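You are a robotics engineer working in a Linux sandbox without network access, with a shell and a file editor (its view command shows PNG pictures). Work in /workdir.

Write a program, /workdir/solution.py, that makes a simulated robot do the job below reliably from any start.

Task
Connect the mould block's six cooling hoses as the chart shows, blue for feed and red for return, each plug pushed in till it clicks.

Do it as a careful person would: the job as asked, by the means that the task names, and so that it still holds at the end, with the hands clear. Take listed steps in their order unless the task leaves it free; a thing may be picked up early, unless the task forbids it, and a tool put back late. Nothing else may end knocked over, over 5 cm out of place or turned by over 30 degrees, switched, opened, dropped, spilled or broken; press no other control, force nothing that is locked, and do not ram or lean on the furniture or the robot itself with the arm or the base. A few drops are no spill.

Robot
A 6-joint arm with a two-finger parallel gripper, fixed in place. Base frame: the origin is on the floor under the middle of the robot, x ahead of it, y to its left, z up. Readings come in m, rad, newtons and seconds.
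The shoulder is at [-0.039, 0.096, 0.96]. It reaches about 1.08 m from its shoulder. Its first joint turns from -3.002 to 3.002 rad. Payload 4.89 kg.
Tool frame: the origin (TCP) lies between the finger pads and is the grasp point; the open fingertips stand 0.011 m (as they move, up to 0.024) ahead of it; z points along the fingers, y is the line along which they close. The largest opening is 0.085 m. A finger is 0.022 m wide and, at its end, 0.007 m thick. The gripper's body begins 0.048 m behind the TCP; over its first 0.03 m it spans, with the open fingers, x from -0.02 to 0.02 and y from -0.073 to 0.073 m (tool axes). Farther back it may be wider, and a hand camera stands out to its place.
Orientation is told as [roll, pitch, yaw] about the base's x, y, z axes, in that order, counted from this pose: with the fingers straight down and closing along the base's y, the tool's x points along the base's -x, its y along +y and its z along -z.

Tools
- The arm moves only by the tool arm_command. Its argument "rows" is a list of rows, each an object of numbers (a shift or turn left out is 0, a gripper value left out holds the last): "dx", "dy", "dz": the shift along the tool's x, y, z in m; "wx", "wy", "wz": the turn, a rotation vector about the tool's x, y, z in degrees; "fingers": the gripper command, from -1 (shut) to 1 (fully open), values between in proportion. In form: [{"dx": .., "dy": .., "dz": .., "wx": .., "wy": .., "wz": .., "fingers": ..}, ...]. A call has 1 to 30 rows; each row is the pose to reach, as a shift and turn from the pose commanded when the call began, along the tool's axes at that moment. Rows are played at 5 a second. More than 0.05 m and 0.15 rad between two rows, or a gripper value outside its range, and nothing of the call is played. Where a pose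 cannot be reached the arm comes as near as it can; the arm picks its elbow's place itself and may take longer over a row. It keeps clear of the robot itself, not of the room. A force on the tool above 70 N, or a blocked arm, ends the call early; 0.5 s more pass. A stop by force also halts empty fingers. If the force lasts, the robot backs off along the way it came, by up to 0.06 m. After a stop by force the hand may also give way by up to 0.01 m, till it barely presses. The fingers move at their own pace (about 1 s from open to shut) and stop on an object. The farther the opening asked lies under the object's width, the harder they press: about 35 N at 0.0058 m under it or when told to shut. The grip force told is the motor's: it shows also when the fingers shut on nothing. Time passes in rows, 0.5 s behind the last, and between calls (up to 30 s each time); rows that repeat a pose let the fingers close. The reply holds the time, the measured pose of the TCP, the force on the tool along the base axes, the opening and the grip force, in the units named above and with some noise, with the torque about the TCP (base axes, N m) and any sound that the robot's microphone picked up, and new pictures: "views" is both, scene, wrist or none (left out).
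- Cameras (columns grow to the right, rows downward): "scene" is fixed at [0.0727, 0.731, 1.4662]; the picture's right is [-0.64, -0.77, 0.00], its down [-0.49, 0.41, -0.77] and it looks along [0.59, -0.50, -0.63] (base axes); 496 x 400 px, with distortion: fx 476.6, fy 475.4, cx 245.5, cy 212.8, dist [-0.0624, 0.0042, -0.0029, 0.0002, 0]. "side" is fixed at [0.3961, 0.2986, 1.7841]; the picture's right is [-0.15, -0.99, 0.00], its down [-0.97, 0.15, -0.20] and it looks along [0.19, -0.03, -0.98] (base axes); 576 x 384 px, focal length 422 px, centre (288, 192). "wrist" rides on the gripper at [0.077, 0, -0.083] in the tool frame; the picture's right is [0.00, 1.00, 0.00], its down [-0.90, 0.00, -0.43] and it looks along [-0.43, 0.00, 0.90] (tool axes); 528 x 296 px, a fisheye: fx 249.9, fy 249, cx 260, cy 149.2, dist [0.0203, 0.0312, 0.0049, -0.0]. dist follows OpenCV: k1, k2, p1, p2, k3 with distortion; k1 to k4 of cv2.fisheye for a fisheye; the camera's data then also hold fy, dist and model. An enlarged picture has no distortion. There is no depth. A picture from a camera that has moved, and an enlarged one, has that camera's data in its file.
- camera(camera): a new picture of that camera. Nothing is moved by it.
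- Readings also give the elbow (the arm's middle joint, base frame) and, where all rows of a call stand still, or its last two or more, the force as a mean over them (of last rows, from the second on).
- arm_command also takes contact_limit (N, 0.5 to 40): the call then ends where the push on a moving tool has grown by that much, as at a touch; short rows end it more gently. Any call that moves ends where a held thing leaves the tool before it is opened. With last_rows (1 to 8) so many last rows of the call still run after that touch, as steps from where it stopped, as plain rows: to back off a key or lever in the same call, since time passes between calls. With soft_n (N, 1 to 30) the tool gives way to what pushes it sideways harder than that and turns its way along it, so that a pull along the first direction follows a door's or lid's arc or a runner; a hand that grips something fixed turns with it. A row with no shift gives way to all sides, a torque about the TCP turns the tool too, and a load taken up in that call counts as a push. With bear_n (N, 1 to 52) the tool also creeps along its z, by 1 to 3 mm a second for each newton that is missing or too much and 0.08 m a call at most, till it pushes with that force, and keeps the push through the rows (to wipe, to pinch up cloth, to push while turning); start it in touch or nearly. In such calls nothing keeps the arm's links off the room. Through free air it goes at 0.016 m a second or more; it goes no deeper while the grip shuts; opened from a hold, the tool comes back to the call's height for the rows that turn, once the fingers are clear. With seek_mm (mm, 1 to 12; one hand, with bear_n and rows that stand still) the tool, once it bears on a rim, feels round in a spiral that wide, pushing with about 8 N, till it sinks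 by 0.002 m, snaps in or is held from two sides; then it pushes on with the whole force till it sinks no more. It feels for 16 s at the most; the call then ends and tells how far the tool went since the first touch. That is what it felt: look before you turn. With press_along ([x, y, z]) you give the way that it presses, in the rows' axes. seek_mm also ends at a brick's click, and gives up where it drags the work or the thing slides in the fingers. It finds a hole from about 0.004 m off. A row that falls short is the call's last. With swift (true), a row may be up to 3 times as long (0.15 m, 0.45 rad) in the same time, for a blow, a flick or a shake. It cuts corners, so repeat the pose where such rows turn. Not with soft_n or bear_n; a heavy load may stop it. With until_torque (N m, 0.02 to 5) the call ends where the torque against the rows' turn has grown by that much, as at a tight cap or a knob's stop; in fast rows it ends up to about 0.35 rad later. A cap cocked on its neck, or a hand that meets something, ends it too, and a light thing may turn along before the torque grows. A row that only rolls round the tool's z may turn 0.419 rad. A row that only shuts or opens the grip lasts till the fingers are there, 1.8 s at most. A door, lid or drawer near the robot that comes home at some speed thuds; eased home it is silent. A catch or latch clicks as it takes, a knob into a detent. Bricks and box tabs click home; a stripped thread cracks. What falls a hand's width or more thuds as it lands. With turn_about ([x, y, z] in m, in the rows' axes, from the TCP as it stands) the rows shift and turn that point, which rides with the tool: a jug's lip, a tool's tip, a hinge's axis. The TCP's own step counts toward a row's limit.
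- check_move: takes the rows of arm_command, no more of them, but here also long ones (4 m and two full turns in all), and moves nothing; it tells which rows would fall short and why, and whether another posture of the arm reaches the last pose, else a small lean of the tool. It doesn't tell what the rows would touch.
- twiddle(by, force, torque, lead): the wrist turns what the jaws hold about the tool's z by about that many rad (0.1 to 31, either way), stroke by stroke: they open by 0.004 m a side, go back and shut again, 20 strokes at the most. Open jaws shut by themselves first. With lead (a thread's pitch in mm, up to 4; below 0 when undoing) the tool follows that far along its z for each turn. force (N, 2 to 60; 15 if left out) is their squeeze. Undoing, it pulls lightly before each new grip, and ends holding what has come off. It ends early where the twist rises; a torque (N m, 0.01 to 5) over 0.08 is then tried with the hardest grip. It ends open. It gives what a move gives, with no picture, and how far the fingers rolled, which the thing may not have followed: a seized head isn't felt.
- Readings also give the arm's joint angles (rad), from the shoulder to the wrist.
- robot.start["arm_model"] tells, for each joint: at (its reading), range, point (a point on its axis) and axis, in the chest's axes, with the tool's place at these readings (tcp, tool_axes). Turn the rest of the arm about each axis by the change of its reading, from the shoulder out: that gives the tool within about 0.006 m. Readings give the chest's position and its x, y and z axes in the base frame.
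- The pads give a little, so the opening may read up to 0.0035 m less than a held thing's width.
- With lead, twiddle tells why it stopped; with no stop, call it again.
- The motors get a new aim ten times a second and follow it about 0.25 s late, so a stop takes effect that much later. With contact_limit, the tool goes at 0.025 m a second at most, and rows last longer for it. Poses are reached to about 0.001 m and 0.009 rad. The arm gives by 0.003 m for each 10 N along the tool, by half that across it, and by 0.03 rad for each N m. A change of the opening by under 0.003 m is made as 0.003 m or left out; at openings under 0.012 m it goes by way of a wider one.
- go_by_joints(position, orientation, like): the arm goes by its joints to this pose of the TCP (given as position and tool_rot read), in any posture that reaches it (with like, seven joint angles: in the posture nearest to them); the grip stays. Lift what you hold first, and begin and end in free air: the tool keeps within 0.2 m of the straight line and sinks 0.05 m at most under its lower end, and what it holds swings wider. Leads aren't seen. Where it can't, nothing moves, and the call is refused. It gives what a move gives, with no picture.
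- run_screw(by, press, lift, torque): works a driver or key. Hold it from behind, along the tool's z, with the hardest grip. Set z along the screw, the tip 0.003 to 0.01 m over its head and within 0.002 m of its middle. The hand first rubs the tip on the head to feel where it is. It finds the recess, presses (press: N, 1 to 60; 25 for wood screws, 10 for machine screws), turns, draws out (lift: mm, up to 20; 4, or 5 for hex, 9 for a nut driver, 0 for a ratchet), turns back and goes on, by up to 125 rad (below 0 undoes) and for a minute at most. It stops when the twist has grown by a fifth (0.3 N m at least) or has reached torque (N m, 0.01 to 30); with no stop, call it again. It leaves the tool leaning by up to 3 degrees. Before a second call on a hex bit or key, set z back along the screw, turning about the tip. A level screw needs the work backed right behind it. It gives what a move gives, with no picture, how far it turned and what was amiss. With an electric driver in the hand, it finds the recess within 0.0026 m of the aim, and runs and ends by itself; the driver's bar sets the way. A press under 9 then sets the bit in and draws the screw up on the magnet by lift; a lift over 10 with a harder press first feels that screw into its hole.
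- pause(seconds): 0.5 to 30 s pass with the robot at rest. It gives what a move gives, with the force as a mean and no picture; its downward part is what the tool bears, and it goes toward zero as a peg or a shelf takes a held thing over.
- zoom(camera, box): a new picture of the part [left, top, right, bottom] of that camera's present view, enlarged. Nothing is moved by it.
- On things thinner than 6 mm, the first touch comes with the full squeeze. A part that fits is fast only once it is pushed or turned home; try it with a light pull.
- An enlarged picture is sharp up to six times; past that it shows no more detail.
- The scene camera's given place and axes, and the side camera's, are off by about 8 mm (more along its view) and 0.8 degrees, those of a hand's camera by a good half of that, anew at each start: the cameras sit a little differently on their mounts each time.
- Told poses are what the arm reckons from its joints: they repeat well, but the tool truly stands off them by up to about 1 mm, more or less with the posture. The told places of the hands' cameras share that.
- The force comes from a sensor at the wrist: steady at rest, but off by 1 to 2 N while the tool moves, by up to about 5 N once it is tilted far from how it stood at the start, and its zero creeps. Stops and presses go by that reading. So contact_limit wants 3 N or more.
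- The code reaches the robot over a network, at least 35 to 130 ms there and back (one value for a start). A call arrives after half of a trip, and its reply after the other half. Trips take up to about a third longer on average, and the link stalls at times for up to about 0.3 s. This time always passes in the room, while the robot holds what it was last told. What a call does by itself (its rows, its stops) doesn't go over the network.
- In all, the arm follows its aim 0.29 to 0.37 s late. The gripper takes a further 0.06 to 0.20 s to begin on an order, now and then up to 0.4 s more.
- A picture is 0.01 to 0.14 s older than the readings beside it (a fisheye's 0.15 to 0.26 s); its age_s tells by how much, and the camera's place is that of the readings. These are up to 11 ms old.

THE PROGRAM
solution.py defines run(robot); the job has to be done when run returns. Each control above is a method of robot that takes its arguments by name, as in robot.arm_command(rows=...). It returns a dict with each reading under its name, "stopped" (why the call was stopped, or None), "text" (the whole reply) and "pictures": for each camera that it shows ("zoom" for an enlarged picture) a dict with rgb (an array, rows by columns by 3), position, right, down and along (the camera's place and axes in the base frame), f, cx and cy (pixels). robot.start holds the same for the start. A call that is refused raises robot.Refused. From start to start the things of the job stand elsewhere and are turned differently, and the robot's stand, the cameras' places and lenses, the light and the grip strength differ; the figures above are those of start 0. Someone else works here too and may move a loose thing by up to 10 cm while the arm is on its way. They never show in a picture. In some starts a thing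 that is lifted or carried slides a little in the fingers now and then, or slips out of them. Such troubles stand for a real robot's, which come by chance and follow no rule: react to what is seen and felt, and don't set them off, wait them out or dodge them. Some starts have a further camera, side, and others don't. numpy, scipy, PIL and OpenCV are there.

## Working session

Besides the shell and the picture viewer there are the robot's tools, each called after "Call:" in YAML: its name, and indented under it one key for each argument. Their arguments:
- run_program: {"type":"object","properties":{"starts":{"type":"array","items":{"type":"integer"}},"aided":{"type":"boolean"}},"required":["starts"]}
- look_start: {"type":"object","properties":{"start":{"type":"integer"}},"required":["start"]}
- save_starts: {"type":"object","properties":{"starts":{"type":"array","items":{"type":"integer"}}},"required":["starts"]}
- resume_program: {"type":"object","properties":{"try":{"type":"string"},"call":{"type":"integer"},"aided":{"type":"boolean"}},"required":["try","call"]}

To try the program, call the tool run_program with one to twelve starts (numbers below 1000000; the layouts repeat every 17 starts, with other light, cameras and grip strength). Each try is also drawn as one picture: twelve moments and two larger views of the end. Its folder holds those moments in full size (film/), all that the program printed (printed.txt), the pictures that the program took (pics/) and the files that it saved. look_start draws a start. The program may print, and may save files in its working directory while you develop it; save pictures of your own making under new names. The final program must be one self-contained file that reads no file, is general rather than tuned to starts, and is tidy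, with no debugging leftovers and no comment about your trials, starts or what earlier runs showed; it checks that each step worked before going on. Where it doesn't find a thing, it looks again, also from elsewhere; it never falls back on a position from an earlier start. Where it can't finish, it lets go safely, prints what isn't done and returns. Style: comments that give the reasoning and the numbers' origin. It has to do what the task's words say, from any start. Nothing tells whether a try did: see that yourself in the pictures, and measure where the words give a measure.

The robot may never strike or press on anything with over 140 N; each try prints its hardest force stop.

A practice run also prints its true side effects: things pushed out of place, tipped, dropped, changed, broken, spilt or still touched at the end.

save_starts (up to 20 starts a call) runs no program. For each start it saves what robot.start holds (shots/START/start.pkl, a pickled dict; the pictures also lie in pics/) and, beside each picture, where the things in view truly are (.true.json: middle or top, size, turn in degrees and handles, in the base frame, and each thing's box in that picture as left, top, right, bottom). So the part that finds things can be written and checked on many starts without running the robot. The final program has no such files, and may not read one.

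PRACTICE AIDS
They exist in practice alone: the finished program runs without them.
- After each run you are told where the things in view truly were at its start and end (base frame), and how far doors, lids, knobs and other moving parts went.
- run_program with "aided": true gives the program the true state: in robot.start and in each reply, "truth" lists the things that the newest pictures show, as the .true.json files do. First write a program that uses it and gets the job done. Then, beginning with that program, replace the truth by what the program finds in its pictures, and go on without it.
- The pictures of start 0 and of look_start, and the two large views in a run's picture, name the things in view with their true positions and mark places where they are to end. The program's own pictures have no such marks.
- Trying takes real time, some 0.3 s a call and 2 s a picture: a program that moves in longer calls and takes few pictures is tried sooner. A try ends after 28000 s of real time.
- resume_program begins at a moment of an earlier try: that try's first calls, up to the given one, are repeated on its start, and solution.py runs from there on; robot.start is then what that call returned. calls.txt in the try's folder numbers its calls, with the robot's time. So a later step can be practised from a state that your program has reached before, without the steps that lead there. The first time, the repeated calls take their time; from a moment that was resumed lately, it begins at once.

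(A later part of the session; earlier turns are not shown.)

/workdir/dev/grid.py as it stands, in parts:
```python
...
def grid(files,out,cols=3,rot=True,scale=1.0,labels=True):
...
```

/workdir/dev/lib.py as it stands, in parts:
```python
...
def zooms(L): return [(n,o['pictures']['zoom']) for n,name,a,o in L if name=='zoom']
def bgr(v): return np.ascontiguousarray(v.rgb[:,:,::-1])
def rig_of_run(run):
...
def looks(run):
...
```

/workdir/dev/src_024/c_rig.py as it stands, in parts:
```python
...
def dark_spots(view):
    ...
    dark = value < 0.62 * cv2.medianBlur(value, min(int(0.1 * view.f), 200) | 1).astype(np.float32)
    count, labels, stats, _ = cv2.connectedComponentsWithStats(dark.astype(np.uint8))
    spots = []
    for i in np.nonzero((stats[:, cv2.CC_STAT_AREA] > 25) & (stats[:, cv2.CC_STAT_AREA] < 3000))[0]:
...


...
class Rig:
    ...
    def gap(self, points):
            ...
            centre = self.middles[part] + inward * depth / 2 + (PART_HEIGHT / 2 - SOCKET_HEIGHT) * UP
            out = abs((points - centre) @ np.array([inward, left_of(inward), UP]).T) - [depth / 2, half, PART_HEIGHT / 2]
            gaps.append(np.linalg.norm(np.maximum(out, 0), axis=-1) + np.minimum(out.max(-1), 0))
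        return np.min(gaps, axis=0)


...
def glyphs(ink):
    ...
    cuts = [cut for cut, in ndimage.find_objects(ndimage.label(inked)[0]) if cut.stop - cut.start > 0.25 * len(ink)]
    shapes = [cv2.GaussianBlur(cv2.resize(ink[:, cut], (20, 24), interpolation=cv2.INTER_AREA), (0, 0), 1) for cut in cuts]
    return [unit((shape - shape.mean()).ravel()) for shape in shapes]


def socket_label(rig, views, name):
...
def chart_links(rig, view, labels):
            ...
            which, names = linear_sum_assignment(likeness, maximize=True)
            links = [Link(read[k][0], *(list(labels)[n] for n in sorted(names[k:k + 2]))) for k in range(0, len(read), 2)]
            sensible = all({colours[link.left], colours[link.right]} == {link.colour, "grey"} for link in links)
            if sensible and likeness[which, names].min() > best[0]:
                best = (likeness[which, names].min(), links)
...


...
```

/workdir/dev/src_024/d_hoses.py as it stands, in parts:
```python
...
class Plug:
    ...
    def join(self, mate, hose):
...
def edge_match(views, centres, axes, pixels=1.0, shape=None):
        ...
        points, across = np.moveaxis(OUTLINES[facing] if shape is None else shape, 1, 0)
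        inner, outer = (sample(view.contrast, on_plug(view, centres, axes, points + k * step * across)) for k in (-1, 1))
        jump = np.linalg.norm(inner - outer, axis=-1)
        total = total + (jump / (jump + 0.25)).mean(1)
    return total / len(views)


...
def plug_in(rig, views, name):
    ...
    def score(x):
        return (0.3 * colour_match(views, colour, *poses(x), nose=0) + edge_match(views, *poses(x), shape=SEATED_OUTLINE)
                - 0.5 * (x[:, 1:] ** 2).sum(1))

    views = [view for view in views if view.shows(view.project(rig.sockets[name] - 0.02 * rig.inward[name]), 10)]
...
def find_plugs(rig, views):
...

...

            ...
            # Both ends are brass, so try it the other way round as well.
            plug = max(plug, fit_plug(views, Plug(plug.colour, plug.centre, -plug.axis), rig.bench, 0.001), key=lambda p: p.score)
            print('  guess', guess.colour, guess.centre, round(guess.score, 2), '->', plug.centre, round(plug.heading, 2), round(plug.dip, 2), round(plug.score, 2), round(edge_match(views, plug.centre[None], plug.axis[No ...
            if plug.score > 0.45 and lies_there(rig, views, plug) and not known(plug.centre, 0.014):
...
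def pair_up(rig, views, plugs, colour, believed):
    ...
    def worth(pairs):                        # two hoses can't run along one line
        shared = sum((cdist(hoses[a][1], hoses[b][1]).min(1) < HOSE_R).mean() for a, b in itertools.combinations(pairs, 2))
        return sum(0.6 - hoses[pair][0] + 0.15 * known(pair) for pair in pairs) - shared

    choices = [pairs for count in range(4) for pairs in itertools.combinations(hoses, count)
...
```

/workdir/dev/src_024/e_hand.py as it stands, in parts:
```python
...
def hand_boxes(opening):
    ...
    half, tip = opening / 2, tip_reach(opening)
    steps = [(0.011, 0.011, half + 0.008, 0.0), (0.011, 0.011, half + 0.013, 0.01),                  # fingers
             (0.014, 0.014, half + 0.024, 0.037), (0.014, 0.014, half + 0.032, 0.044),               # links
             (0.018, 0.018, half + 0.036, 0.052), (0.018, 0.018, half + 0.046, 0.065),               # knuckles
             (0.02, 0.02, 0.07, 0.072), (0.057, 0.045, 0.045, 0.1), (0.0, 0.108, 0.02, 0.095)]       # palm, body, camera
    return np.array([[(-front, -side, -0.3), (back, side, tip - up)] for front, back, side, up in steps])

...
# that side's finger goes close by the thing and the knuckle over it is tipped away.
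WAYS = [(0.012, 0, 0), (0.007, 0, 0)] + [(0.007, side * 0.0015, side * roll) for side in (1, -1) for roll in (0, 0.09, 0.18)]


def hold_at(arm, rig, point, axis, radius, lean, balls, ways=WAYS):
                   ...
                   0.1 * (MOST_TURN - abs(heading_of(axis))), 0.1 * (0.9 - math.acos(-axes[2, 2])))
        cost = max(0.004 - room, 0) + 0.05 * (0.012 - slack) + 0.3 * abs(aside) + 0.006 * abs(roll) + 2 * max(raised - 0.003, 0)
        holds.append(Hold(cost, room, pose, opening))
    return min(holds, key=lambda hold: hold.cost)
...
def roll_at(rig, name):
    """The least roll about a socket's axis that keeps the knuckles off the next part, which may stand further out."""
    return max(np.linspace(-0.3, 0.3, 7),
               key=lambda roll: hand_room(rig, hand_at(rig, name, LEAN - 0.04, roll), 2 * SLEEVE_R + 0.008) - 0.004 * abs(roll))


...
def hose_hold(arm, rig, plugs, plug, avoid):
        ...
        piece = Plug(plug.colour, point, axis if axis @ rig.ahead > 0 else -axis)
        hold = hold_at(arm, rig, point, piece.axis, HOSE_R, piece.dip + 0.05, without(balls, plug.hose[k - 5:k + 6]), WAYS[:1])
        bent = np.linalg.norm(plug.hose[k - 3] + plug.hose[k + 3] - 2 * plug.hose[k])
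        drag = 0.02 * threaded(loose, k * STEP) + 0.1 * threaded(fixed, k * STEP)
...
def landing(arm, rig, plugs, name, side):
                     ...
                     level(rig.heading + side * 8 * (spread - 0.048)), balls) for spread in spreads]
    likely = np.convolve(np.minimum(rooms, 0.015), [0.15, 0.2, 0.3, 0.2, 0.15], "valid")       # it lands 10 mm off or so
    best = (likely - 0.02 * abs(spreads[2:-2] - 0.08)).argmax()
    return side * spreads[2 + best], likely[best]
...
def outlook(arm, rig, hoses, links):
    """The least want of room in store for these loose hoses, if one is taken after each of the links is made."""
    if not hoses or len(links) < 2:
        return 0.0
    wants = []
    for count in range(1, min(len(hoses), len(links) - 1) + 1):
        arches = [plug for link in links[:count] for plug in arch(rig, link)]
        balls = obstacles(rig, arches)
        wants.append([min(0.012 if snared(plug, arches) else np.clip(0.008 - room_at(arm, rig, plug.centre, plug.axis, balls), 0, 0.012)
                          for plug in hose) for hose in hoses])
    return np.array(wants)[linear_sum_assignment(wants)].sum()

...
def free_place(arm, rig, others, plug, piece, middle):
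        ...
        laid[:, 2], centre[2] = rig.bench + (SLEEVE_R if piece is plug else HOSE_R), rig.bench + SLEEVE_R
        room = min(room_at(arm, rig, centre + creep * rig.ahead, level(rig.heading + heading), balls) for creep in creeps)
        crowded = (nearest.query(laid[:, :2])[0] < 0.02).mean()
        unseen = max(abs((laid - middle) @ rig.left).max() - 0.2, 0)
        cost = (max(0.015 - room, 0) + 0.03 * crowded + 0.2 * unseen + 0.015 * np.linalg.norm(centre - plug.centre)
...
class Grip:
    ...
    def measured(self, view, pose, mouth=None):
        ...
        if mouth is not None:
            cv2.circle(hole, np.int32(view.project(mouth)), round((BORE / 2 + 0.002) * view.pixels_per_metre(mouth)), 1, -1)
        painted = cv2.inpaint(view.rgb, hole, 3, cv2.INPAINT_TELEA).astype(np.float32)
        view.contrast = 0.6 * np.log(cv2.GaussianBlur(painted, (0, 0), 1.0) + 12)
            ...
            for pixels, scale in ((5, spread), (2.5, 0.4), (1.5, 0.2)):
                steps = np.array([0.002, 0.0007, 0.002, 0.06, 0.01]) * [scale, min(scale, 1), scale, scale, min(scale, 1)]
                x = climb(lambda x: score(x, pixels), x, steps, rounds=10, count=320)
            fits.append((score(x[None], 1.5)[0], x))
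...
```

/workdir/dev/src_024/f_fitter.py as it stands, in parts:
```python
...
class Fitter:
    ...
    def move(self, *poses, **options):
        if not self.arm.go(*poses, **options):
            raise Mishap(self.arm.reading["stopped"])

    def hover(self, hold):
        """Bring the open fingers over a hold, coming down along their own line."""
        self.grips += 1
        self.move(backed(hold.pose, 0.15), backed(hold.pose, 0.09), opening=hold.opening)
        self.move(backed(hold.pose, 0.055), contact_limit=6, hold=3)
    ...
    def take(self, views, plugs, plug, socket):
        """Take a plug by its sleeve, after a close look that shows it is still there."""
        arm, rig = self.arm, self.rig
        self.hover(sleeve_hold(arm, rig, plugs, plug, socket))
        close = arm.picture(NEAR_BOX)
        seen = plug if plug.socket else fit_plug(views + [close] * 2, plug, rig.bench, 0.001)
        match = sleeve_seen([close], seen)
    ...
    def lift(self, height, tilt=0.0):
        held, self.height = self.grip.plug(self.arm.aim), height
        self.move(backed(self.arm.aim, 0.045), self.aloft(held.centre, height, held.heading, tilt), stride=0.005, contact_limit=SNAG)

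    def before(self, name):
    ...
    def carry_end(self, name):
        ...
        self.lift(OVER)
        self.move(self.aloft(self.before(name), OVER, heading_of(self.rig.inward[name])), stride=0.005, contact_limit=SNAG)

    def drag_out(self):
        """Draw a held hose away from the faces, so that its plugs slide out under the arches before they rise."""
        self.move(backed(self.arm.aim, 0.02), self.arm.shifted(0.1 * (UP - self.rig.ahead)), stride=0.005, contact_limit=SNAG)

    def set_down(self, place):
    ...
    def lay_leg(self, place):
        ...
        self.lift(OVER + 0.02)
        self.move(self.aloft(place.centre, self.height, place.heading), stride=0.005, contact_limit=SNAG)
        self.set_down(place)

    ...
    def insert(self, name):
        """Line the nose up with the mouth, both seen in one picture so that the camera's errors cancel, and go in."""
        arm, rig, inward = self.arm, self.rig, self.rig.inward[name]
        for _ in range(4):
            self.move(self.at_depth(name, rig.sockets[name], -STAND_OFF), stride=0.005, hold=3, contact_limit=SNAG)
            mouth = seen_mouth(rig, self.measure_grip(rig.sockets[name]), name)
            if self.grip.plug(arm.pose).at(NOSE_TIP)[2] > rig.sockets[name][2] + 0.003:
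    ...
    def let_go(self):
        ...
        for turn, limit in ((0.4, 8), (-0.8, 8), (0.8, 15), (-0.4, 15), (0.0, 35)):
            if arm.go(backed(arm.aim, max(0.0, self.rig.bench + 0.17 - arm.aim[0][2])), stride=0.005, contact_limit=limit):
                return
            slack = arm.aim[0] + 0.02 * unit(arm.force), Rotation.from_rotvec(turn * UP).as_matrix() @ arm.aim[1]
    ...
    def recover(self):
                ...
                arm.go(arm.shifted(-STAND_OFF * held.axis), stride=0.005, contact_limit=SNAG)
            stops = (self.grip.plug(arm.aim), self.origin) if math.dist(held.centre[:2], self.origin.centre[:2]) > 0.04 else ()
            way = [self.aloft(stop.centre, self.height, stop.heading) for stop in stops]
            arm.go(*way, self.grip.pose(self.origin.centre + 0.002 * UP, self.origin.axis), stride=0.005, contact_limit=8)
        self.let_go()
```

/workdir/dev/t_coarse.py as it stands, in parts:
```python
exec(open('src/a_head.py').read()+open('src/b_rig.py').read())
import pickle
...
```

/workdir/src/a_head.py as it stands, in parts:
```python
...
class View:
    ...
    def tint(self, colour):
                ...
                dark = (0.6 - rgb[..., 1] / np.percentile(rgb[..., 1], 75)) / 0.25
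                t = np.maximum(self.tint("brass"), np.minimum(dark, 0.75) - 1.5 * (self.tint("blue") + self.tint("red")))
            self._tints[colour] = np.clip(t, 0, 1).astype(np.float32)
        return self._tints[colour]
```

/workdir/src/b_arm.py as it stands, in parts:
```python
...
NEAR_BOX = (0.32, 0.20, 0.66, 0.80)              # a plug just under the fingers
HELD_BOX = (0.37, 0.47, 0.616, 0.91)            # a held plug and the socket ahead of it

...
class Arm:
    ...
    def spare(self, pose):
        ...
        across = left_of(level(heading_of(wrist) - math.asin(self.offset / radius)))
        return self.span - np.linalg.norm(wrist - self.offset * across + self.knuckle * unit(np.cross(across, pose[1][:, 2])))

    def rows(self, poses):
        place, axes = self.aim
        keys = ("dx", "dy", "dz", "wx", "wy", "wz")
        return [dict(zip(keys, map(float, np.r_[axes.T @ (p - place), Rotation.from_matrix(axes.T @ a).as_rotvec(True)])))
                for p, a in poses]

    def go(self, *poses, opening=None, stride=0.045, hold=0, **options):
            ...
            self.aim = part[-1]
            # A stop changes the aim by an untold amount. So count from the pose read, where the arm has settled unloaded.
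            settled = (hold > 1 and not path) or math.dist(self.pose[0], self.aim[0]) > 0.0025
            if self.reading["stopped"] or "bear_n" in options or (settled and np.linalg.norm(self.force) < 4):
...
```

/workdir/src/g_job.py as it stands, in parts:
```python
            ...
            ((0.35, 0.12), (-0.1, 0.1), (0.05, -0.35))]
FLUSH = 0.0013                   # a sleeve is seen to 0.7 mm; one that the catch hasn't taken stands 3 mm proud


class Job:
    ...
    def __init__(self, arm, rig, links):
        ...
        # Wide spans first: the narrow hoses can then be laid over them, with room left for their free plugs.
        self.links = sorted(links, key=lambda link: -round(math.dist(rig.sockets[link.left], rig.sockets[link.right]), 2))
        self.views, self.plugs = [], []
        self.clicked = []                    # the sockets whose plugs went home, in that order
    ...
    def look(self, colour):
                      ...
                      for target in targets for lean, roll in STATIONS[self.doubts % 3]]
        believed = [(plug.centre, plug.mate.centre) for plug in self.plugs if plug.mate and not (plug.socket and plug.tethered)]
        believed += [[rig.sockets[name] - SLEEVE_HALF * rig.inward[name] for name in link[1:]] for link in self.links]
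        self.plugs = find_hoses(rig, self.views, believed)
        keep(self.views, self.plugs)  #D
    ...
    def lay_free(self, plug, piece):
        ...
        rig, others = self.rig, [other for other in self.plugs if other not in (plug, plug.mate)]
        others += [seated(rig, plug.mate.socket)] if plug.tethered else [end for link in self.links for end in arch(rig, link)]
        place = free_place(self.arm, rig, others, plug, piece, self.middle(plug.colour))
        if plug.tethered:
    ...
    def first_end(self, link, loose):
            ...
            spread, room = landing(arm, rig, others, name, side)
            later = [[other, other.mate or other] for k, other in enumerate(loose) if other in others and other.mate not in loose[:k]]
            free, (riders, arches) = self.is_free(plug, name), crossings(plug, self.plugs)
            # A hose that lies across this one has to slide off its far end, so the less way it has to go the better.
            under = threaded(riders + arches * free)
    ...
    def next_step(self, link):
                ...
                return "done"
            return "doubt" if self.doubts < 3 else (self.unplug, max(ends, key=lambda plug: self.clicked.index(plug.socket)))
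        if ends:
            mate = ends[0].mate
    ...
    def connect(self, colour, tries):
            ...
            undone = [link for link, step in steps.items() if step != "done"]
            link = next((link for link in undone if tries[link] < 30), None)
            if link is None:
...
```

```bash
cd /workdir && cp -r src dev/src_025 && cat > /tmp/e.py <<'EOF'
exec(open('/workdir/dev/sub.py').read())
sub('a_head.py',
("""                t = np.maximum(self.tint("brass"), np.minimum(dark, 0.75) - 1.5 * (self.tint("blue") + self.tint("red")))
""","""                painted = self.tint("blue") + self.tint("red")
                t = np.maximum(self.tint("brass"), np.minimum(dark, 0.75) - 1.5 * painted)
"""))
sub('b_arm.py',
("""        return self.span - np.linalg.norm(wrist - self.offset * across + self.knuckle * unit(np.cross(across, pose[1][:, 2])))
""","""        forearm_end = wrist - self.offset * across + self.knuckle * unit(np.cross(across, pose[1][:, 2]))
        return self.span - np.linalg.norm(forearm_end)
"""),
("""        keys = ("dx", "dy", "dz", "wx", "wy", "wz")
        return [dict(zip(keys, map(float, np.r_[axes.T @ (p - place), Rotation.from_matrix(axes.T @ a).as_rotvec(True)])))
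                for p, a in poses]
""","""        steps = [np.r_[axes.T @ (p - place), Rotation.from_matrix(axes.T @ a).as_rotvec(True)] for p, a in poses]
        return [dict(zip(("dx", "dy", "dz", "wx", "wy", "wz"), step.tolist())) for step in steps]
"""),
("""            # A stop changes the aim by an untold amount. So count from the pose read, where the arm has settled unloaded.
""","""            # A stop changes the aim by an untold amount. So count from the pose read, once the arm rests unloaded.
"""),
("HELD_BOX = (0.37, 0.47, 0.616, 0.91)            # a held","HELD_BOX = (0.37, 0.47, 0.616, 0.91)             # a held"))
sub('c_rig.py',
("""    count, labels, stats, _ = cv2.connectedComponentsWithStats(dark.astype(np.uint8))
""","""    _, labels, stats, _ = cv2.connectedComponentsWithStats(dark.astype(np.uint8))
"""),
("""            out = abs((points - centre) @ np.array([inward, left_of(inward), UP]).T) - [depth / 2, half, PART_HEIGHT / 2]
""","""            within = (points - centre) @ np.array([inward, left_of(inward), UP]).T
            out = abs(within) - [depth / 2, half, PART_HEIGHT / 2]
"""),
("""    shapes = [cv2.GaussianBlur(cv2.resize(ink[:, cut], (20, 24), interpolation=cv2.INTER_AREA), (0, 0), 1) for cut in cuts]
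""","""    shapes = [cv2.GaussianBlur(cv2.resize(ink[:, cut], (20, 24), interpolation=cv2.INTER_AREA), (0, 0), 1)
              for cut in cuts]
"""),
("""            links = [Link(read[k][0], *(list(labels)[n] for n in sorted(names[k:k + 2]))) for k in range(0, len(read), 2)]
""","""            links = [Link(read[k][0], *(list(labels)[n] for n in sorted(names[k:k + 2])))
                     for k in range(0, len(read), 2)]
"""))
sub('d_hoses.py',
("""        inner, outer = (sample(view.contrast, on_plug(view, centres, axes, points + k * step * across)) for k in (-1, 1))
""","""        inner, outer = (sample(view.contrast, on_plug(view, centres, axes, points + k * step * across))
                        for k in (-1, 1))
"""),
("""        return (0.3 * colour_match(views, colour, *poses(x), nose=0) + edge_match(views, *poses(x), shape=SEATED_OUTLINE)
                - 0.5 * (x[:, 1:] ** 2).sum(1))
""","""        return (0.3 * colour_match(views, colour, *poses(x), nose=0)
                + edge_match(views, *poses(x), shape=SEATED_OUTLINE) - 0.5 * (x[:, 1:] ** 2).sum(1))
"""),
("""            plug = max(plug, fit_plug(views, Plug(plug.colour, plug.centre, -plug.axis), rig.bench, 0.001), key=lambda p: p.score)
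""","""            turned = fit_plug(views, Plug(plug.colour, plug.centre, -plug.axis), rig.bench, 0.001)
            plug = turned if turned.score > plug.score else plug
"""),
("""        shared = sum((cdist(hoses[a][1], hoses[b][1]).min(1) < HOSE_R).mean() for a, b in itertools.combinations(pairs, 2))
""","""        shared = sum((cdist(hoses[a][1], hoses[b][1]).min(1) < HOSE_R).mean()
                     for a, b in itertools.combinations(pairs, 2))
"""))
sub('e_hand.py',
("""    steps = [(0.011, 0.011, half + 0.008, 0.0), (0.011, 0.011, half + 0.013, 0.01),                  # fingers
             (0.014, 0.014, half + 0.024, 0.037), (0.014, 0.014, half + 0.032, 0.044),               # links
             (0.018, 0.018, half + 0.036, 0.052), (0.018, 0.018, half + 0.046, 0.065),               # knuckles
             (0.02, 0.02, 0.07, 0.072), (0.057, 0.045, 0.045, 0.1), (0.0, 0.108, 0.02, 0.095)]       # palm, body, camera
""","""    steps = [(0.011, 0.011, half + 0.008, 0.0), (0.011, 0.011, half + 0.013, 0.01),             # fingers
             (0.014, 0.014, half + 0.024, 0.037), (0.014, 0.014, half + 0.032, 0.044),          # links
             (0.018, 0.018, half + 0.036, 0.052), (0.018, 0.018, half + 0.046, 0.065),          # knuckles
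             (0.02, 0.02, 0.07, 0.072), (0.057, 0.045, 0.045, 0.1), (0.0, 0.108, 0.02, 0.095)]  # palm, body, camera
"""),
("""WAYS = [(0.012, 0, 0), (0.007, 0, 0)] + [(0.007, side * 0.0015, side * roll) for side in (1, -1) for roll in (0, 0.09, 0.18)]
""","""WAYS = [(0.012, 0, 0), (0.007, 0, 0)]
WAYS += [(0.007, side * 0.0015, side * roll) for side in (1, -1) for roll in (0, 0.09, 0.18)]
"""),
("""        cost = max(0.004 - room, 0) + 0.05 * (0.012 - slack) + 0.3 * abs(aside) + 0.006 * abs(roll) + 2 * max(raised - 0.003, 0)
""","""        # 4 mm of room cover the errors of sight and arm. With that much, the plainest and deepest hold is the best.
        cost = (max(0.004 - room, 0) + 0.05 * (0.012 - slack) + 0.3 * abs(aside) + 0.006 * abs(roll)
                + 2 * max(raised - 0.003, 0))
"""),
("""    return max(np.linspace(-0.3, 0.3, 7),
               key=lambda roll: hand_room(rig, hand_at(rig, name, LEAN - 0.04, roll), 2 * SLEEVE_R + 0.008) - 0.004 * abs(roll))
""","""    def worth(roll):
        return hand_room(rig, hand_at(rig, name, LEAN - 0.04, roll), 2 * SLEEVE_R + 0.008) - 0.004 * abs(roll)

    return max(np.linspace(-0.3, 0.3, 7), key=worth)
"""),
("""        hold = hold_at(arm, rig, point, piece.axis, HOSE_R, piece.dip + 0.05, without(balls, plug.hose[k - 5:k + 6]), WAYS[:1])
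""","""        near = without(balls, plug.hose[k - 5:k + 6])
        hold = hold_at(arm, rig, point, piece.axis, HOSE_R, piece.dip + 0.05, near, WAYS[:1])
"""),
("""    likely = np.convolve(np.minimum(rooms, 0.015), [0.15, 0.2, 0.3, 0.2, 0.15], "valid")       # it lands 10 mm off or so
""","""    likely = np.convolve(np.minimum(rooms, 0.015), [0.15, 0.2, 0.3, 0.2, 0.15], "valid")     # it lands up to 10 mm off
"""),
("""    if not hoses or len(links) < 2:
        return 0.0
    wants = []
    for count in range(1, min(len(hoses), len(links) - 1) + 1):
        arches = [plug for link in links[:count] for plug in arch(rig, link)]
        balls = obstacles(rig, arches)
        wants.append([min(0.012 if snared(plug, arches) else np.clip(0.008 - room_at(arm, rig, plug.centre, plug.axis, balls), 0, 0.012)
                          for plug in hose) for hose in hoses])
""","""    def want(plug):
        room = -math.inf if snared(plug, arches) else room_at(arm, rig, plug.centre, plug.axis, balls)
        return np.clip(0.008 - room, 0, 0.012)

    if not hoses or len(links) < 2:
        return 0.0
    wants = []
    for count in range(1, min(len(hoses), len(links) - 1) + 1):
        arches = [plug for link in links[:count] for plug in arch(rig, link)]
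        balls = obstacles(rig, arches)
        wants.append([min(map(want, hose)) for hose in hoses])
"""),
("""        room = min(room_at(arm, rig, centre + creep * rig.ahead, level(rig.heading + heading), balls) for creep in creeps)
""","""        room = min(room_at(arm, rig, centre + creep * rig.ahead, level(rig.heading + heading), balls)
                   for creep in creeps)
"""),
("""            cv2.circle(hole, np.int32(view.project(mouth)), round((BORE / 2 + 0.002) * view.pixels_per_metre(mouth)), 1, -1)
""","""            radius = round((BORE / 2 + 0.002) * view.pixels_per_metre(mouth))
            cv2.circle(hole, np.int32(view.project(mouth)), radius, 1, -1)
"""),
("""                steps = np.array([0.002, 0.0007, 0.002, 0.06, 0.01]) * [scale, min(scale, 1), scale, scale, min(scale, 1)]
""","""                across = min(scale, 1)
                steps = np.array([0.002, 0.0007, 0.002, 0.06, 0.01]) * [scale, across, scale, scale, across]
"""))
sub('f_fitter.py',
("""        if not self.arm.go(*poses, **options):
            raise Mishap(self.arm.reading["stopped"])
""","""        if not self.arm.go(*poses, **options):
            raise Mishap(self.arm.reading["stopped"])

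    def tow(self, *poses, **options):
        \"\"\"Move a held hose slowly, and stop if it snags: 5 mm a row is the pace at which a contact is felt.\"\"\"
        self.move(*poses, stride=0.005, contact_limit=SNAG, **options)
"""),
("""        self.move(backed(self.arm.aim, 0.045), self.aloft(held.centre, height, held.heading, tilt), stride=0.005, contact_limit=SNAG)
""","""        self.tow(backed(self.arm.aim, 0.045), self.aloft(held.centre, height, held.heading, tilt))
"""),
("""        self.move(self.aloft(self.before(name), OVER, heading_of(self.rig.inward[name])), stride=0.005, contact_limit=SNAG)
""","""        self.tow(self.aloft(self.before(name), OVER, heading_of(self.rig.inward[name])))
"""),
("""        self.move(backed(self.arm.aim, 0.02), self.arm.shifted(0.1 * (UP - self.rig.ahead)), stride=0.005, contact_limit=SNAG)
""","""        self.tow(backed(self.arm.aim, 0.02), self.arm.shifted(0.1 * (UP - self.rig.ahead)))
"""),
("""        self.move(self.aloft(place.centre, self.height, place.heading), stride=0.005, contact_limit=SNAG)
""","""        self.tow(self.aloft(place.centre, self.height, place.heading))
"""),
("""        arm, rig, inward = self.arm, self.rig, self.rig.inward[name]
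        for _ in range(4):
            self.move(self.at_depth(name, rig.sockets[name], -STAND_OFF), stride=0.005, hold=3, contact_limit=SNAG)
""","""        arm, rig = self.arm, self.rig
        for _ in range(4):
            self.tow(self.at_depth(name, rig.sockets[name], -STAND_OFF), hold=3)
"""),
("""            if arm.go(backed(arm.aim, max(0.0, self.rig.bench + 0.17 - arm.aim[0][2])), stride=0.005, contact_limit=limit):
""","""            clear = backed(arm.aim, max(0.0, self.rig.bench + 0.17 - arm.aim[0][2]))
            if arm.go(clear, stride=0.005, contact_limit=limit):
"""),
("""            stops = (self.grip.plug(arm.aim), self.origin) if math.dist(held.centre[:2], self.origin.centre[:2]) > 0.04 else ()
            way = [self.aloft(stop.centre, self.height, stop.heading) for stop in stops]
            arm.go(*way, self.grip.pose(self.origin.centre + 0.002 * UP, self.origin.axis), stride=0.005, contact_limit=8)
""","""            way = [self.grip.pose(self.origin.centre + 0.002 * UP, self.origin.axis)]
            if math.dist(held.centre[:2], self.origin.centre[:2]) > 0.04:
                stops = self.grip.plug(arm.aim), self.origin
                way = [self.aloft(stop.centre, self.height, stop.heading) for stop in stops] + way
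            arm.go(*way, stride=0.005, contact_limit=8)
"""))
sub('g_job.py',
("""        self.links = sorted(links, key=lambda link: -round(math.dist(rig.sockets[link.left], rig.sockets[link.right]), 2))
""","""        self.links = sorted(links, key=lambda link: -round(math.dist(*(rig.sockets[name] for name in link[1:])), 2))
"""),
("""        believed = [(plug.centre, plug.mate.centre) for plug in self.plugs if plug.mate and not (plug.socket and plug.tethered)]
""","""        believed = [(plug.centre, plug.mate.centre) for plug in self.plugs
                    if plug.mate and not (plug.socket and plug.tethered)]
"""),
("""        others += [seated(rig, plug.mate.socket)] if plug.tethered else [end for link in self.links for end in arch(rig, link)]
""","""        arches = [end for link in self.links for end in arch(rig, link)]
        others += [seated(rig, plug.mate.socket)] if plug.tethered else arches
"""),
("""            later = [[other, other.mate or other] for k, other in enumerate(loose) if other in others and other.mate not in loose[:k]]
""","""            later = [[other, other.mate or other] for k, other in enumerate(loose)
                     if other in others and other.mate not in loose[:k]]
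"""),
("""            return "doubt" if self.doubts < 3 else (self.unplug, max(ends, key=lambda plug: self.clicked.index(plug.socket)))
""","""            last = max(ends, key=lambda plug: self.clicked.index(plug.socket))
            return "doubt" if self.doubts < 3 else (self.unplug, last)
"""),
("""FLUSH = 0.0013                   # a sleeve is seen to 0.7 mm; one that the catch hasn't taken stands 3 mm proud
""","""FLUSH = 0.0013                   # a sleeve is seen to 0.7 mm; one that the catch hasn't taken stands 3 mm proud
MOST_STEPS = 30                  # for one hose, which needs two; the rest are for tangles, slips and second looks
"""),
("if tries[link] < 30), None)","if tries[link] < MOST_STEPS), None)"))
EOF
python3 /tmp/e.py && python3 dev/build.py --final && python3 dev/lint.py; cat dev/t_plan.py | head -30; cat dev/plan.py | head -40
```

```text
1661 lines
unused top ['run']
unused methods []
unused attrs set()
undefined ['stride']
leftovers []
0 long 0
"""first choices on the stored looks of the 010 layouts, and reach at the landing"""
exec(open('/workdir/dev/plan.py').read().split("if __name__")[0])
LINKS = [Link("blue", *p) for p in ("1B", "2C", "3A")] + [Link("red", *p) for p in ("D6", "E4", "F5")]
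D={}
for f in glob.glob('/tmp/over_*.pkl'): D.update(pickle.load(open(f,'rb')))
class Stop(Exception): pass
for run in sorted({k[0] for k in D},key=lambda r:int(r.split('start')[1])):
    rig,trim=rig_of_run(run); s=load(run)[0][3]
    class R: start=s
    arm=Arm(R); job=Job(arm,rig,LINKS); f=job.fitter
    f.grip=Grip(Plug('',np.zeros(3),level(0)),(np.array([-0.01,0,0.018]),hand(0,0.26)))
    short=[round(1000*np.linalg.norm((f.grip.plug(f.aloft(rig.sockets[n]-0.03*rig.ahead,HANG,rig.heading,TILT)).centre-rig.sockets[n]+0.03*rig.ahead)[:2])) for n in '12AC6']
    print(run,'pulled in',short)
    for colour in ('red','blue'):
        best=max([D[run,n] for n in (23,29,35)],key=lambda P:sum(d['colour']==colour and d['mate'] is not None and d['centre'][2]<rig.bench+0.04 for d in P)-0.1*len(P))
        ps=[Plug(d['colour'],d['centre'],d['axis'],d['score']) for d in best]
        for p,d in zip(ps,best): p.socket,p.hose,p.mate=d['socket'],d['hose'],None if d['mate'] is None else ps[d['mate']]
        job.plugs=ps; link=[l for l in job.links if l.colour==colour][0]; rec=[]
        note=lambda *a: rec.append(a)
        def take(*a): raise Stop
        job.take=take; t0=time.time()
        try: job.first_end(link,[p for p in ps if p.colour==colour and p.mate])
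        except Stop: pass
        o=sorted([a for a in rec if a[0]=='  option'],key=lambda a:a[4])
        print('  ',colour,f'{time.time()-t0:.1f}s',' | '.join(f"{a[1]} s{round(-1000*(a[2]-rig.sockets['1'])@rig.left)} c{a[4]} room{a[6]:.0f} land{a[8]*1000:.0f}/{a[9]:.0f} rid{a[11]:.0f} out{a[13]:.0f}" for a in o[:3]))
"""plan.py run:call ... : plan view of what a look found (mm; x = along the face, y = out), with heights"""
exec(open('/workdir/dev/lib.py').read())
def plan(rig,plugs,title='',s0=-130,s1=660,k=1.0,extra=()):
    im=np.full((int(360*k),int((s1-s0)*k),3),235,np.uint8)
    def P(X):
        d=np.asarray(X)-rig.sockets['1']
        return np.int32(np.stack([(-1000*d@rig.left-s0)*k,(-1000*d@rig.ahead+25)*k],-1)*16)
    for o in (0,100,200,300): cv2.line(im,(0,int((o+25)*k)),(im.shape[1],int((o+25)*k)),(200,200,200))
    for n,S in rig.sockets.items(): cv2.putText(im,n,tuple(P(S)//16+[-4,-5]),0,0.45,(0,0,0))
    segs=[]
    for p in plugs:
        if p.mate in plugs and plugs.index(p.mate)<plugs.index(p): continue
        for a,b in zip(p.hose[:-1],p.hose[1:]): segs.append((a[2],a,b,p.colour,0.007))
    for p in plugs:
        segs+= [(p.centre[2],p.at(-0.013),p.at(0.013),p.colour,0.012),(p.centre[2]-0.001,p.at(-0.023),p.at(0.029),'brass',0.007)]
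    for z,a,b,c,w in sorted(segs,key=lambda s:s[0]):
        t=float(np.clip((z-rig.bench)/0.05,0,1.2))
        col={'blue':(120+110*t,170*t,60*t),'red':(60*t,150*t,130+100*t),'brass':(0,170,200)}[c]
        cv2.line(im,tuple(P(a)),tuple(P(b)),col,max(1,int(w*1000*k)),cv2.LINE_AA,4)
    for X in extra: cv2.circle(im,tuple(P(X)),60,(0,120,0),1,cv2.LINE_AA,4)
    cv2.putText(im,title,(4,im.shape[0]-6),0,0.5,(0,0,0))
    return im
if __name__=='__main__':
    ims=[]; cols=2; kw={}
    for a in sys.argv[1:]:
        if a[0]=='c': cols=int(a[1:]); continue
        if a[0]=='k': kw['k']=float(a[1:]); continue
        run,*ns=a.split(':'); rig,_=rig_of_run(run)
        for n,k,ps in looks(run):
            if not ns or str(n) in ns[0].split(','): ims.append(plan(rig,ps,f'{run}:{n}',**kw))
    grid(ims,'view/g.png',cols,rot=False)
```

```bash
cd /workdir && cat > /tmp/t.py <<'EOF'
import glob,re,numpy as np,pickle,collections
V=collections.defaultdict(list)
for f in glob.glob('runs/02[456]_*/notes.txt'):
    for l in open(f):
        w=l.split('] ',1)[1]
        if w.startswith('held'): V['held'].append(float(re.search(r'\] ([\d.]+) \[',w).group(1)))
        if w.startswith('mouth'): V['mouth'].append(float(w.split()[-1]))
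        if w.startswith('refit'): V['refit'].append(float(w.split()[-1]))
        if w.startswith('chart'): V['chart'].append(float(w.split()[-1]))
def load(p):
    f=open(p,'rb')
    while True:
        try: yield pickle.load(f)
        except EOFError: return
for f in glob.glob('runs/02[456]_*/looks.pkl'):
    for n,k,ps in load(f):
        for p in ps: V['seated' if p['socket'] else 'free_paired' if p['mate'] is not None else 'free_single'].append(p['score'])
for k,v in V.items(): print(k,len(v),np.round(np.percentile(v,[0,1,5,25,50,100]),2))
EOF
python3 /tmp/t.py; cat dev/t_false.py | head -30
```

```text
chart 29 [0.7  0.75 0.9  0.94 0.96 0.99]
refit 362 [0.93 0.95 0.96 0.99 1.   1.  ]
held 351 [0.4  0.44 0.47 0.52 0.54 0.61]
mouth 343 [0.6  0.81 0.92 0.97 0.98 1.  ]
free_paired 1848 [0.16 0.55 0.72 0.86 0.92 1.  ]
seated 2435 [0.72 0.77 0.83 0.9  0.96 1.  ]
free_single 148 [0.48 0.48 0.52 0.75 0.82 0.97]
"""found plugs against the truth in aided runs"""
exec(open('/workdir/dev/lib.py').read())
rows=[]
for d in sorted(glob.glob('/workdir/runs/0[12]*/looks.pkl')):
    run=d.split('/')[-2]
    if run[:3] not in sys.argv[1:]: continue
    rig,trim=rig_of_run(run); L=load(run)
    for n,k,P in looks(run):
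        V=views_before(L,n,k,trim)
        T=[t for m,_,_,o in L if n-2*k<=m<n for t in o.get('truth',[]) if t['name'].endswith('plug')]
        for p in P:
            C=np.array([t['centre'] for t in T if t['name'].startswith(p.colour)]).reshape(-1,3)
            miss=cdist([p.at(0.003)],C).min() if len(C) else 1
            sl=[float(sample(v.tint(p.colour),on_plug(v,p.centre[None],p.axis[None],SLEEVE_SPOTS)).mean()) for v in V if v.shows(v.project(p.centre),10)]
            rows.append(dict(run=run,n=n,colour=p.colour,socket=p.socket,mate=None if p.mate is None else p.mate.socket or 'o',miss=miss,score=float(p.score),h=p.centre[2]-rig.bench,
                gap=float(rig.gap(p.balls()[:,:3]).min()),sleeve=np.mean(sl) if sl else 0,nv=len(sl),edge=float(edge_match([v for v in V if v.shows(v.project(p.centre),10)] or V,p.centre[None],p.axis[None])[0]),dip=p.dip,
                s=-1000*(p.centre-rig.sockets['1'])@rig.left,out=-1000*(p.centre-rig.sockets['1'])@rig.ahead))
pickle.dump(rows,open('/tmp/false.pkl','wb'))
```

```bash
cd /workdir && grep -H "chart" runs/02[0-6]_*/notes.txt | awk '{print $NF, $1}' | sort -n | head -8; cat dev/lib.py | head -50; cat dev/t_chart2.py
```

```text
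0.7 runs/020_start32/notes.txt:[17]
0.7 runs/024_start49/notes.txt:[17]
0.8855290321199304 runs/025_start109/notes.txt:[17]
0.9204750567118287 runs/024_start37/notes.txt:[17]
0.9225381703628861 runs/021_start48/notes.txt:[17]
0.9285117646259937 runs/020_start32/notes.txt:[19]
0.9301629274362732 runs/025_start107/notes.txt:[17]
0.9321900745445865 runs/020_start33/notes.txt:[17]
import glob,pickle,sys,time
sys.path.insert(0,'/workdir/dev')
from grid import grid
for _p in sorted(glob.glob('/workdir/src/*.py')): exec(compile(open(_p).read(),_p,'exec'))
np.set_printoptions(precision=4,suppress=True,linewidth=220)
def load(run,decode=True):
    out=[]
    f=open(glob.glob(f'/workdir/runs/{run}/log.pkl')[0],'rb')
    while True:
        try: n,name,args,o=pickle.load(f)
        except (EOFError,pickle.UnpicklingError): break
        if decode:
            for P in o.get('pictures',{}).values(): P['rgb']=cv2.imdecode(P['rgb'],1)
        out.append((n,name,args,o))
    return out
def zooms(L): return [(n,o['pictures']['zoom']) for n,name,a,o in L if name=='zoom']
def bgr(v): return np.ascontiguousarray(v.rgb[:,:,::-1])
def rig_of_run(run):
    m,h,t=pickle.load(open(glob.glob(f'/workdir/runs/{run}/rig.pkl')[0],'rb')); return Rig(m,h),t
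def draw(view,plugs,scale=1.5,extra=(),shape=None):
    im=cv2.resize(bgr(view),None,fx=scale,fy=scale,interpolation=cv2.INTER_CUBIC)
    P=lambda X:np.int32(((view.project(X)+0.5)*scale-0.5)*16)
    cols=[(0,255,255),(255,255,0),(255,0,255),(255,255,255),(0,160,255),(0,255,0)]*3; k=0; done=set()
    for p in plugs:
        if id(p) not in done:
            cv2.polylines(im,[P(p.hose)],False,cols[k] if p.mate else (0,0,0),1,cv2.LINE_AA,4); k+=1; done.add(id(p.mate))
        for uv in on_plug(view,p.centre[None],p.axis[None],(OUTLINES[1] if shape is None else shape)[:,0])[0]:
            cv2.circle(im,tuple(np.int32(((uv+0.5)*scale-0.5)*16)),8,(0,255,255) if p.socket is None else (0,255,0),-1,cv2.LINE_AA,4)
    for X in extra: cv2.circle(im,tuple(P(X)),40,(255,255,255),1,cv2.LINE_AA,4)
    return im

def note(*a): print(*a) if VERBOSE else 0
def keep(*a): pass
def looks(run):
    out=[]; f=open(glob.glob(f'/workdir/runs/{run}/looks.pkl')[0],'rb')
    while True:
        try: n,k,D=pickle.load(f)
        except EOFError: return out
        ps=[Plug(d['colour'],d['centre'],d['axis'],d['score']) for d in D]
        for p,d in zip(ps,D): p.socket,p.hose,p.mate=d['socket'],d['hose'],None if d['mate'] is None else ps[d['mate']]
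        out.append((n,k,ps))

def views_before(L,n,k,trim):
    out=[]; last=None
    for m,name,a,o in L:
        if m>=n: break
        if name=='zoom':
            pose=(np.array(last['position']),Rotation.from_euler('xyz',last['tool_rot']).as_matrix()@FINGERS_DOWN)
            out.append((o['pictures']['zoom'],pose,last['width']))
        elif 'position' in o: last=o
exec(open('/workdir/dev/lib.py').read())
run=sys.argv[1]; L=load(run); rig,trim=rig_of_run(run); Z=zooms(L)
views=[View(P,trim) for n,P in Z if n<15]
labels={n:socket_label(rig,views,n) for n in rig.sockets}
row=lambda gs:np.hstack([np.pad(g.reshape(24,20),1) for g in gs])
rows=[row(labels.values())]
_l=linear_sum_assignment
def linear_sum_assignment(m,maximize):
    w,n=_l(m,maximize=maximize); print(''.join(list(labels)[k] for k in n),np.round(m[w,n],2)); return w,n
_g=glyphs
def glyphs(ink):
    g=_g(ink); print(len(g),end=' '); 
    if len(rows)<9 and g: rows.append(np.pad(row(g[:12]),((0,0),(0,22*(12-len(g[:12]))))))
    return g
for n,P in Z:
    if 15<=n<23: print(n,chart_links(rig,View(P,trim),labels))
cv2.imwrite('view/g.png',cv2.resize(np.clip(128+1200*np.vstack(rows),0,255).astype(np.uint8),None,fx=3,fy=3))
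```

```bash
cd /workdir && cat > /tmp/t.py <<'EOF'
exec(open('/workdir/dev/lib.py').read())
_l=linear_sum_assignment
def linear_sum_assignment(m,maximize):
    w,n=_l(m,maximize=maximize); print('   ',''.join(list(labels)[k] for k in n),np.round(m[w,n],2)); return w,n
_g=glyphs
ims=[]
for run in ('020_start32','024_start49'):
    L=load(run); rig,trim=rig_of_run(run); Z=zooms(L)
    for N in (16,18):
        views=[View(P,trim) for n,P in Z if n<=N]
        glyphs=_g
        labels={n:socket_label(rig,views,n) for n in rig.sockets}
        print(run,N,{k:len(v) for k,v in labels.items()})
        def glyphs(ink):
            g=_g(ink); print(len(g),end=' '); return g
        print(chart_links(rig,views[-1],labels))
        ims.append(bgr(views[-1]))
grid(ims,'view/g.png',2,rot=False)
EOF
python3 /tmp/t.py
```

```text
020_start32 16 {'1': 2, '2': 2, '3': 3, 'A': 6, 'B': 5, 'C': 4, 'D': 5, 'E': 5, 'F': 6, '4': 2, '5': 2, '6': 2}
5 6 5 6 5 6 5 6 5 6 5 6 5 6 None
020_start32 18 {'1': 2, '2': 3, '3': 4, 'A': 7, 'B': 6, 'C': 5, 'D': 6, 'E': 6, 'F': 7, '4': 2, '5': 2, '6': 2}
6 6     1B2C3AD6E4F5 [0.94 0.95 0.93 0.97 0.92 0.61 0.95 0.88 0.94 0.86 0.88 0.91]
6 6     1B2C3AD6E4F5 [0.96 0.98 0.9  0.99 0.95 0.96 0.98 0.9  0.99 0.9  0.96 0.93]
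6 6     1B2C3AD6E4F5 [0.97 0.98 0.98 1.   0.98 0.99 0.98 0.93 0.99 0.96 0.98 0.95]
6 6     1B2C3AD6E4F5 [0.95 0.91 0.95 0.99 0.96 0.53 0.96 0.89 0.99 0.94 0.98 0.96]
6 6     1B2C3AD6E4F5 [0.82 0.81 0.9  0.96 0.92 0.56 0.93 0.87 0.95 0.92 0.96 0.94]
6 6     1B2C3AD6E4F5 [0.61 0.66 0.88 0.92 0.86 0.57 0.85 0.82 0.86 0.81 0.91 0.91]
6 6     1B2C3AD6E4F5 [0.38 0.59 0.83 0.86 0.78 0.52 0.74 0.77 0.82 0.76 0.84 0.8 ]
[Link(colour='blue', left='1', right='B'), Link(colour='blue', left='2', right='C'), Link(colour='blue', left='3', right='A'), Link(colour='red', left='D', right='6'), Link(colour='red', left='E', right='4'), Link(colour='red', left='F', right='5')]
024_start49 16 {'1': 2, '2': 2, '3': 3, 'A': 5, 'B': 5, 'C': 5, 'D': 5, 'E': 5, 'F': 6, '4': 3, '5': 2, '6': 2}
5 6 5 6 5 6 5 6 5 6 5 6 5 6 None
024_start49 18 {'1': 2, '2': 3, '3': 4, 'A': 6, 'B': 6, 'C': 6, 'D': 6, 'E': 6, 'F': 7, '4': 3, '5': 2, '6': 2}
6 6     1B2C3AD6E4F5 [0.97 0.93 0.95 0.97 0.93 0.51 0.93 0.92 0.92 0.88 0.91 0.92]
6 6     1B2C3AD6E4F5 [0.99 0.99 0.96 0.98 0.94 0.96 0.97 0.95 0.98 0.93 0.95 0.95]
6 6     1B2C3AD6E4F5 [0.97 0.98 0.99 1.   0.98 0.99 0.99 0.98 1.   0.98 0.99 0.96]
6 6     1B2C3AD6E4F5 [0.88 0.9  0.94 0.98 0.97 0.93 0.96 0.97 0.98 0.98 0.99 0.98]
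6 6     1B2C3AD6E4F5 [0.69 0.84 0.9  0.95 0.93 0.53 0.88 0.93 0.96 0.92 0.96 0.95]
6 6     1B2C3AD6E4F5 [0.57 0.7  0.84 0.92 0.85 0.53 0.76 0.83 0.89 0.81 0.9  0.88]
6 6     1B2C3AD6E4F5 [0.35 0.55 0.81 0.84 0.78 0.52 0.72 0.68 0.78 0.62 0.82 0.74]
[Link(colour='blue', left='1', right='B'), Link(colour='blue', left='2', right='C'), Link(colour='blue', left='3', right='A'), Link(colour='red', left='D', right='6'), Link(colour='red', left='E', right='4'), Link(colour='red', left='F', right='5')]
```

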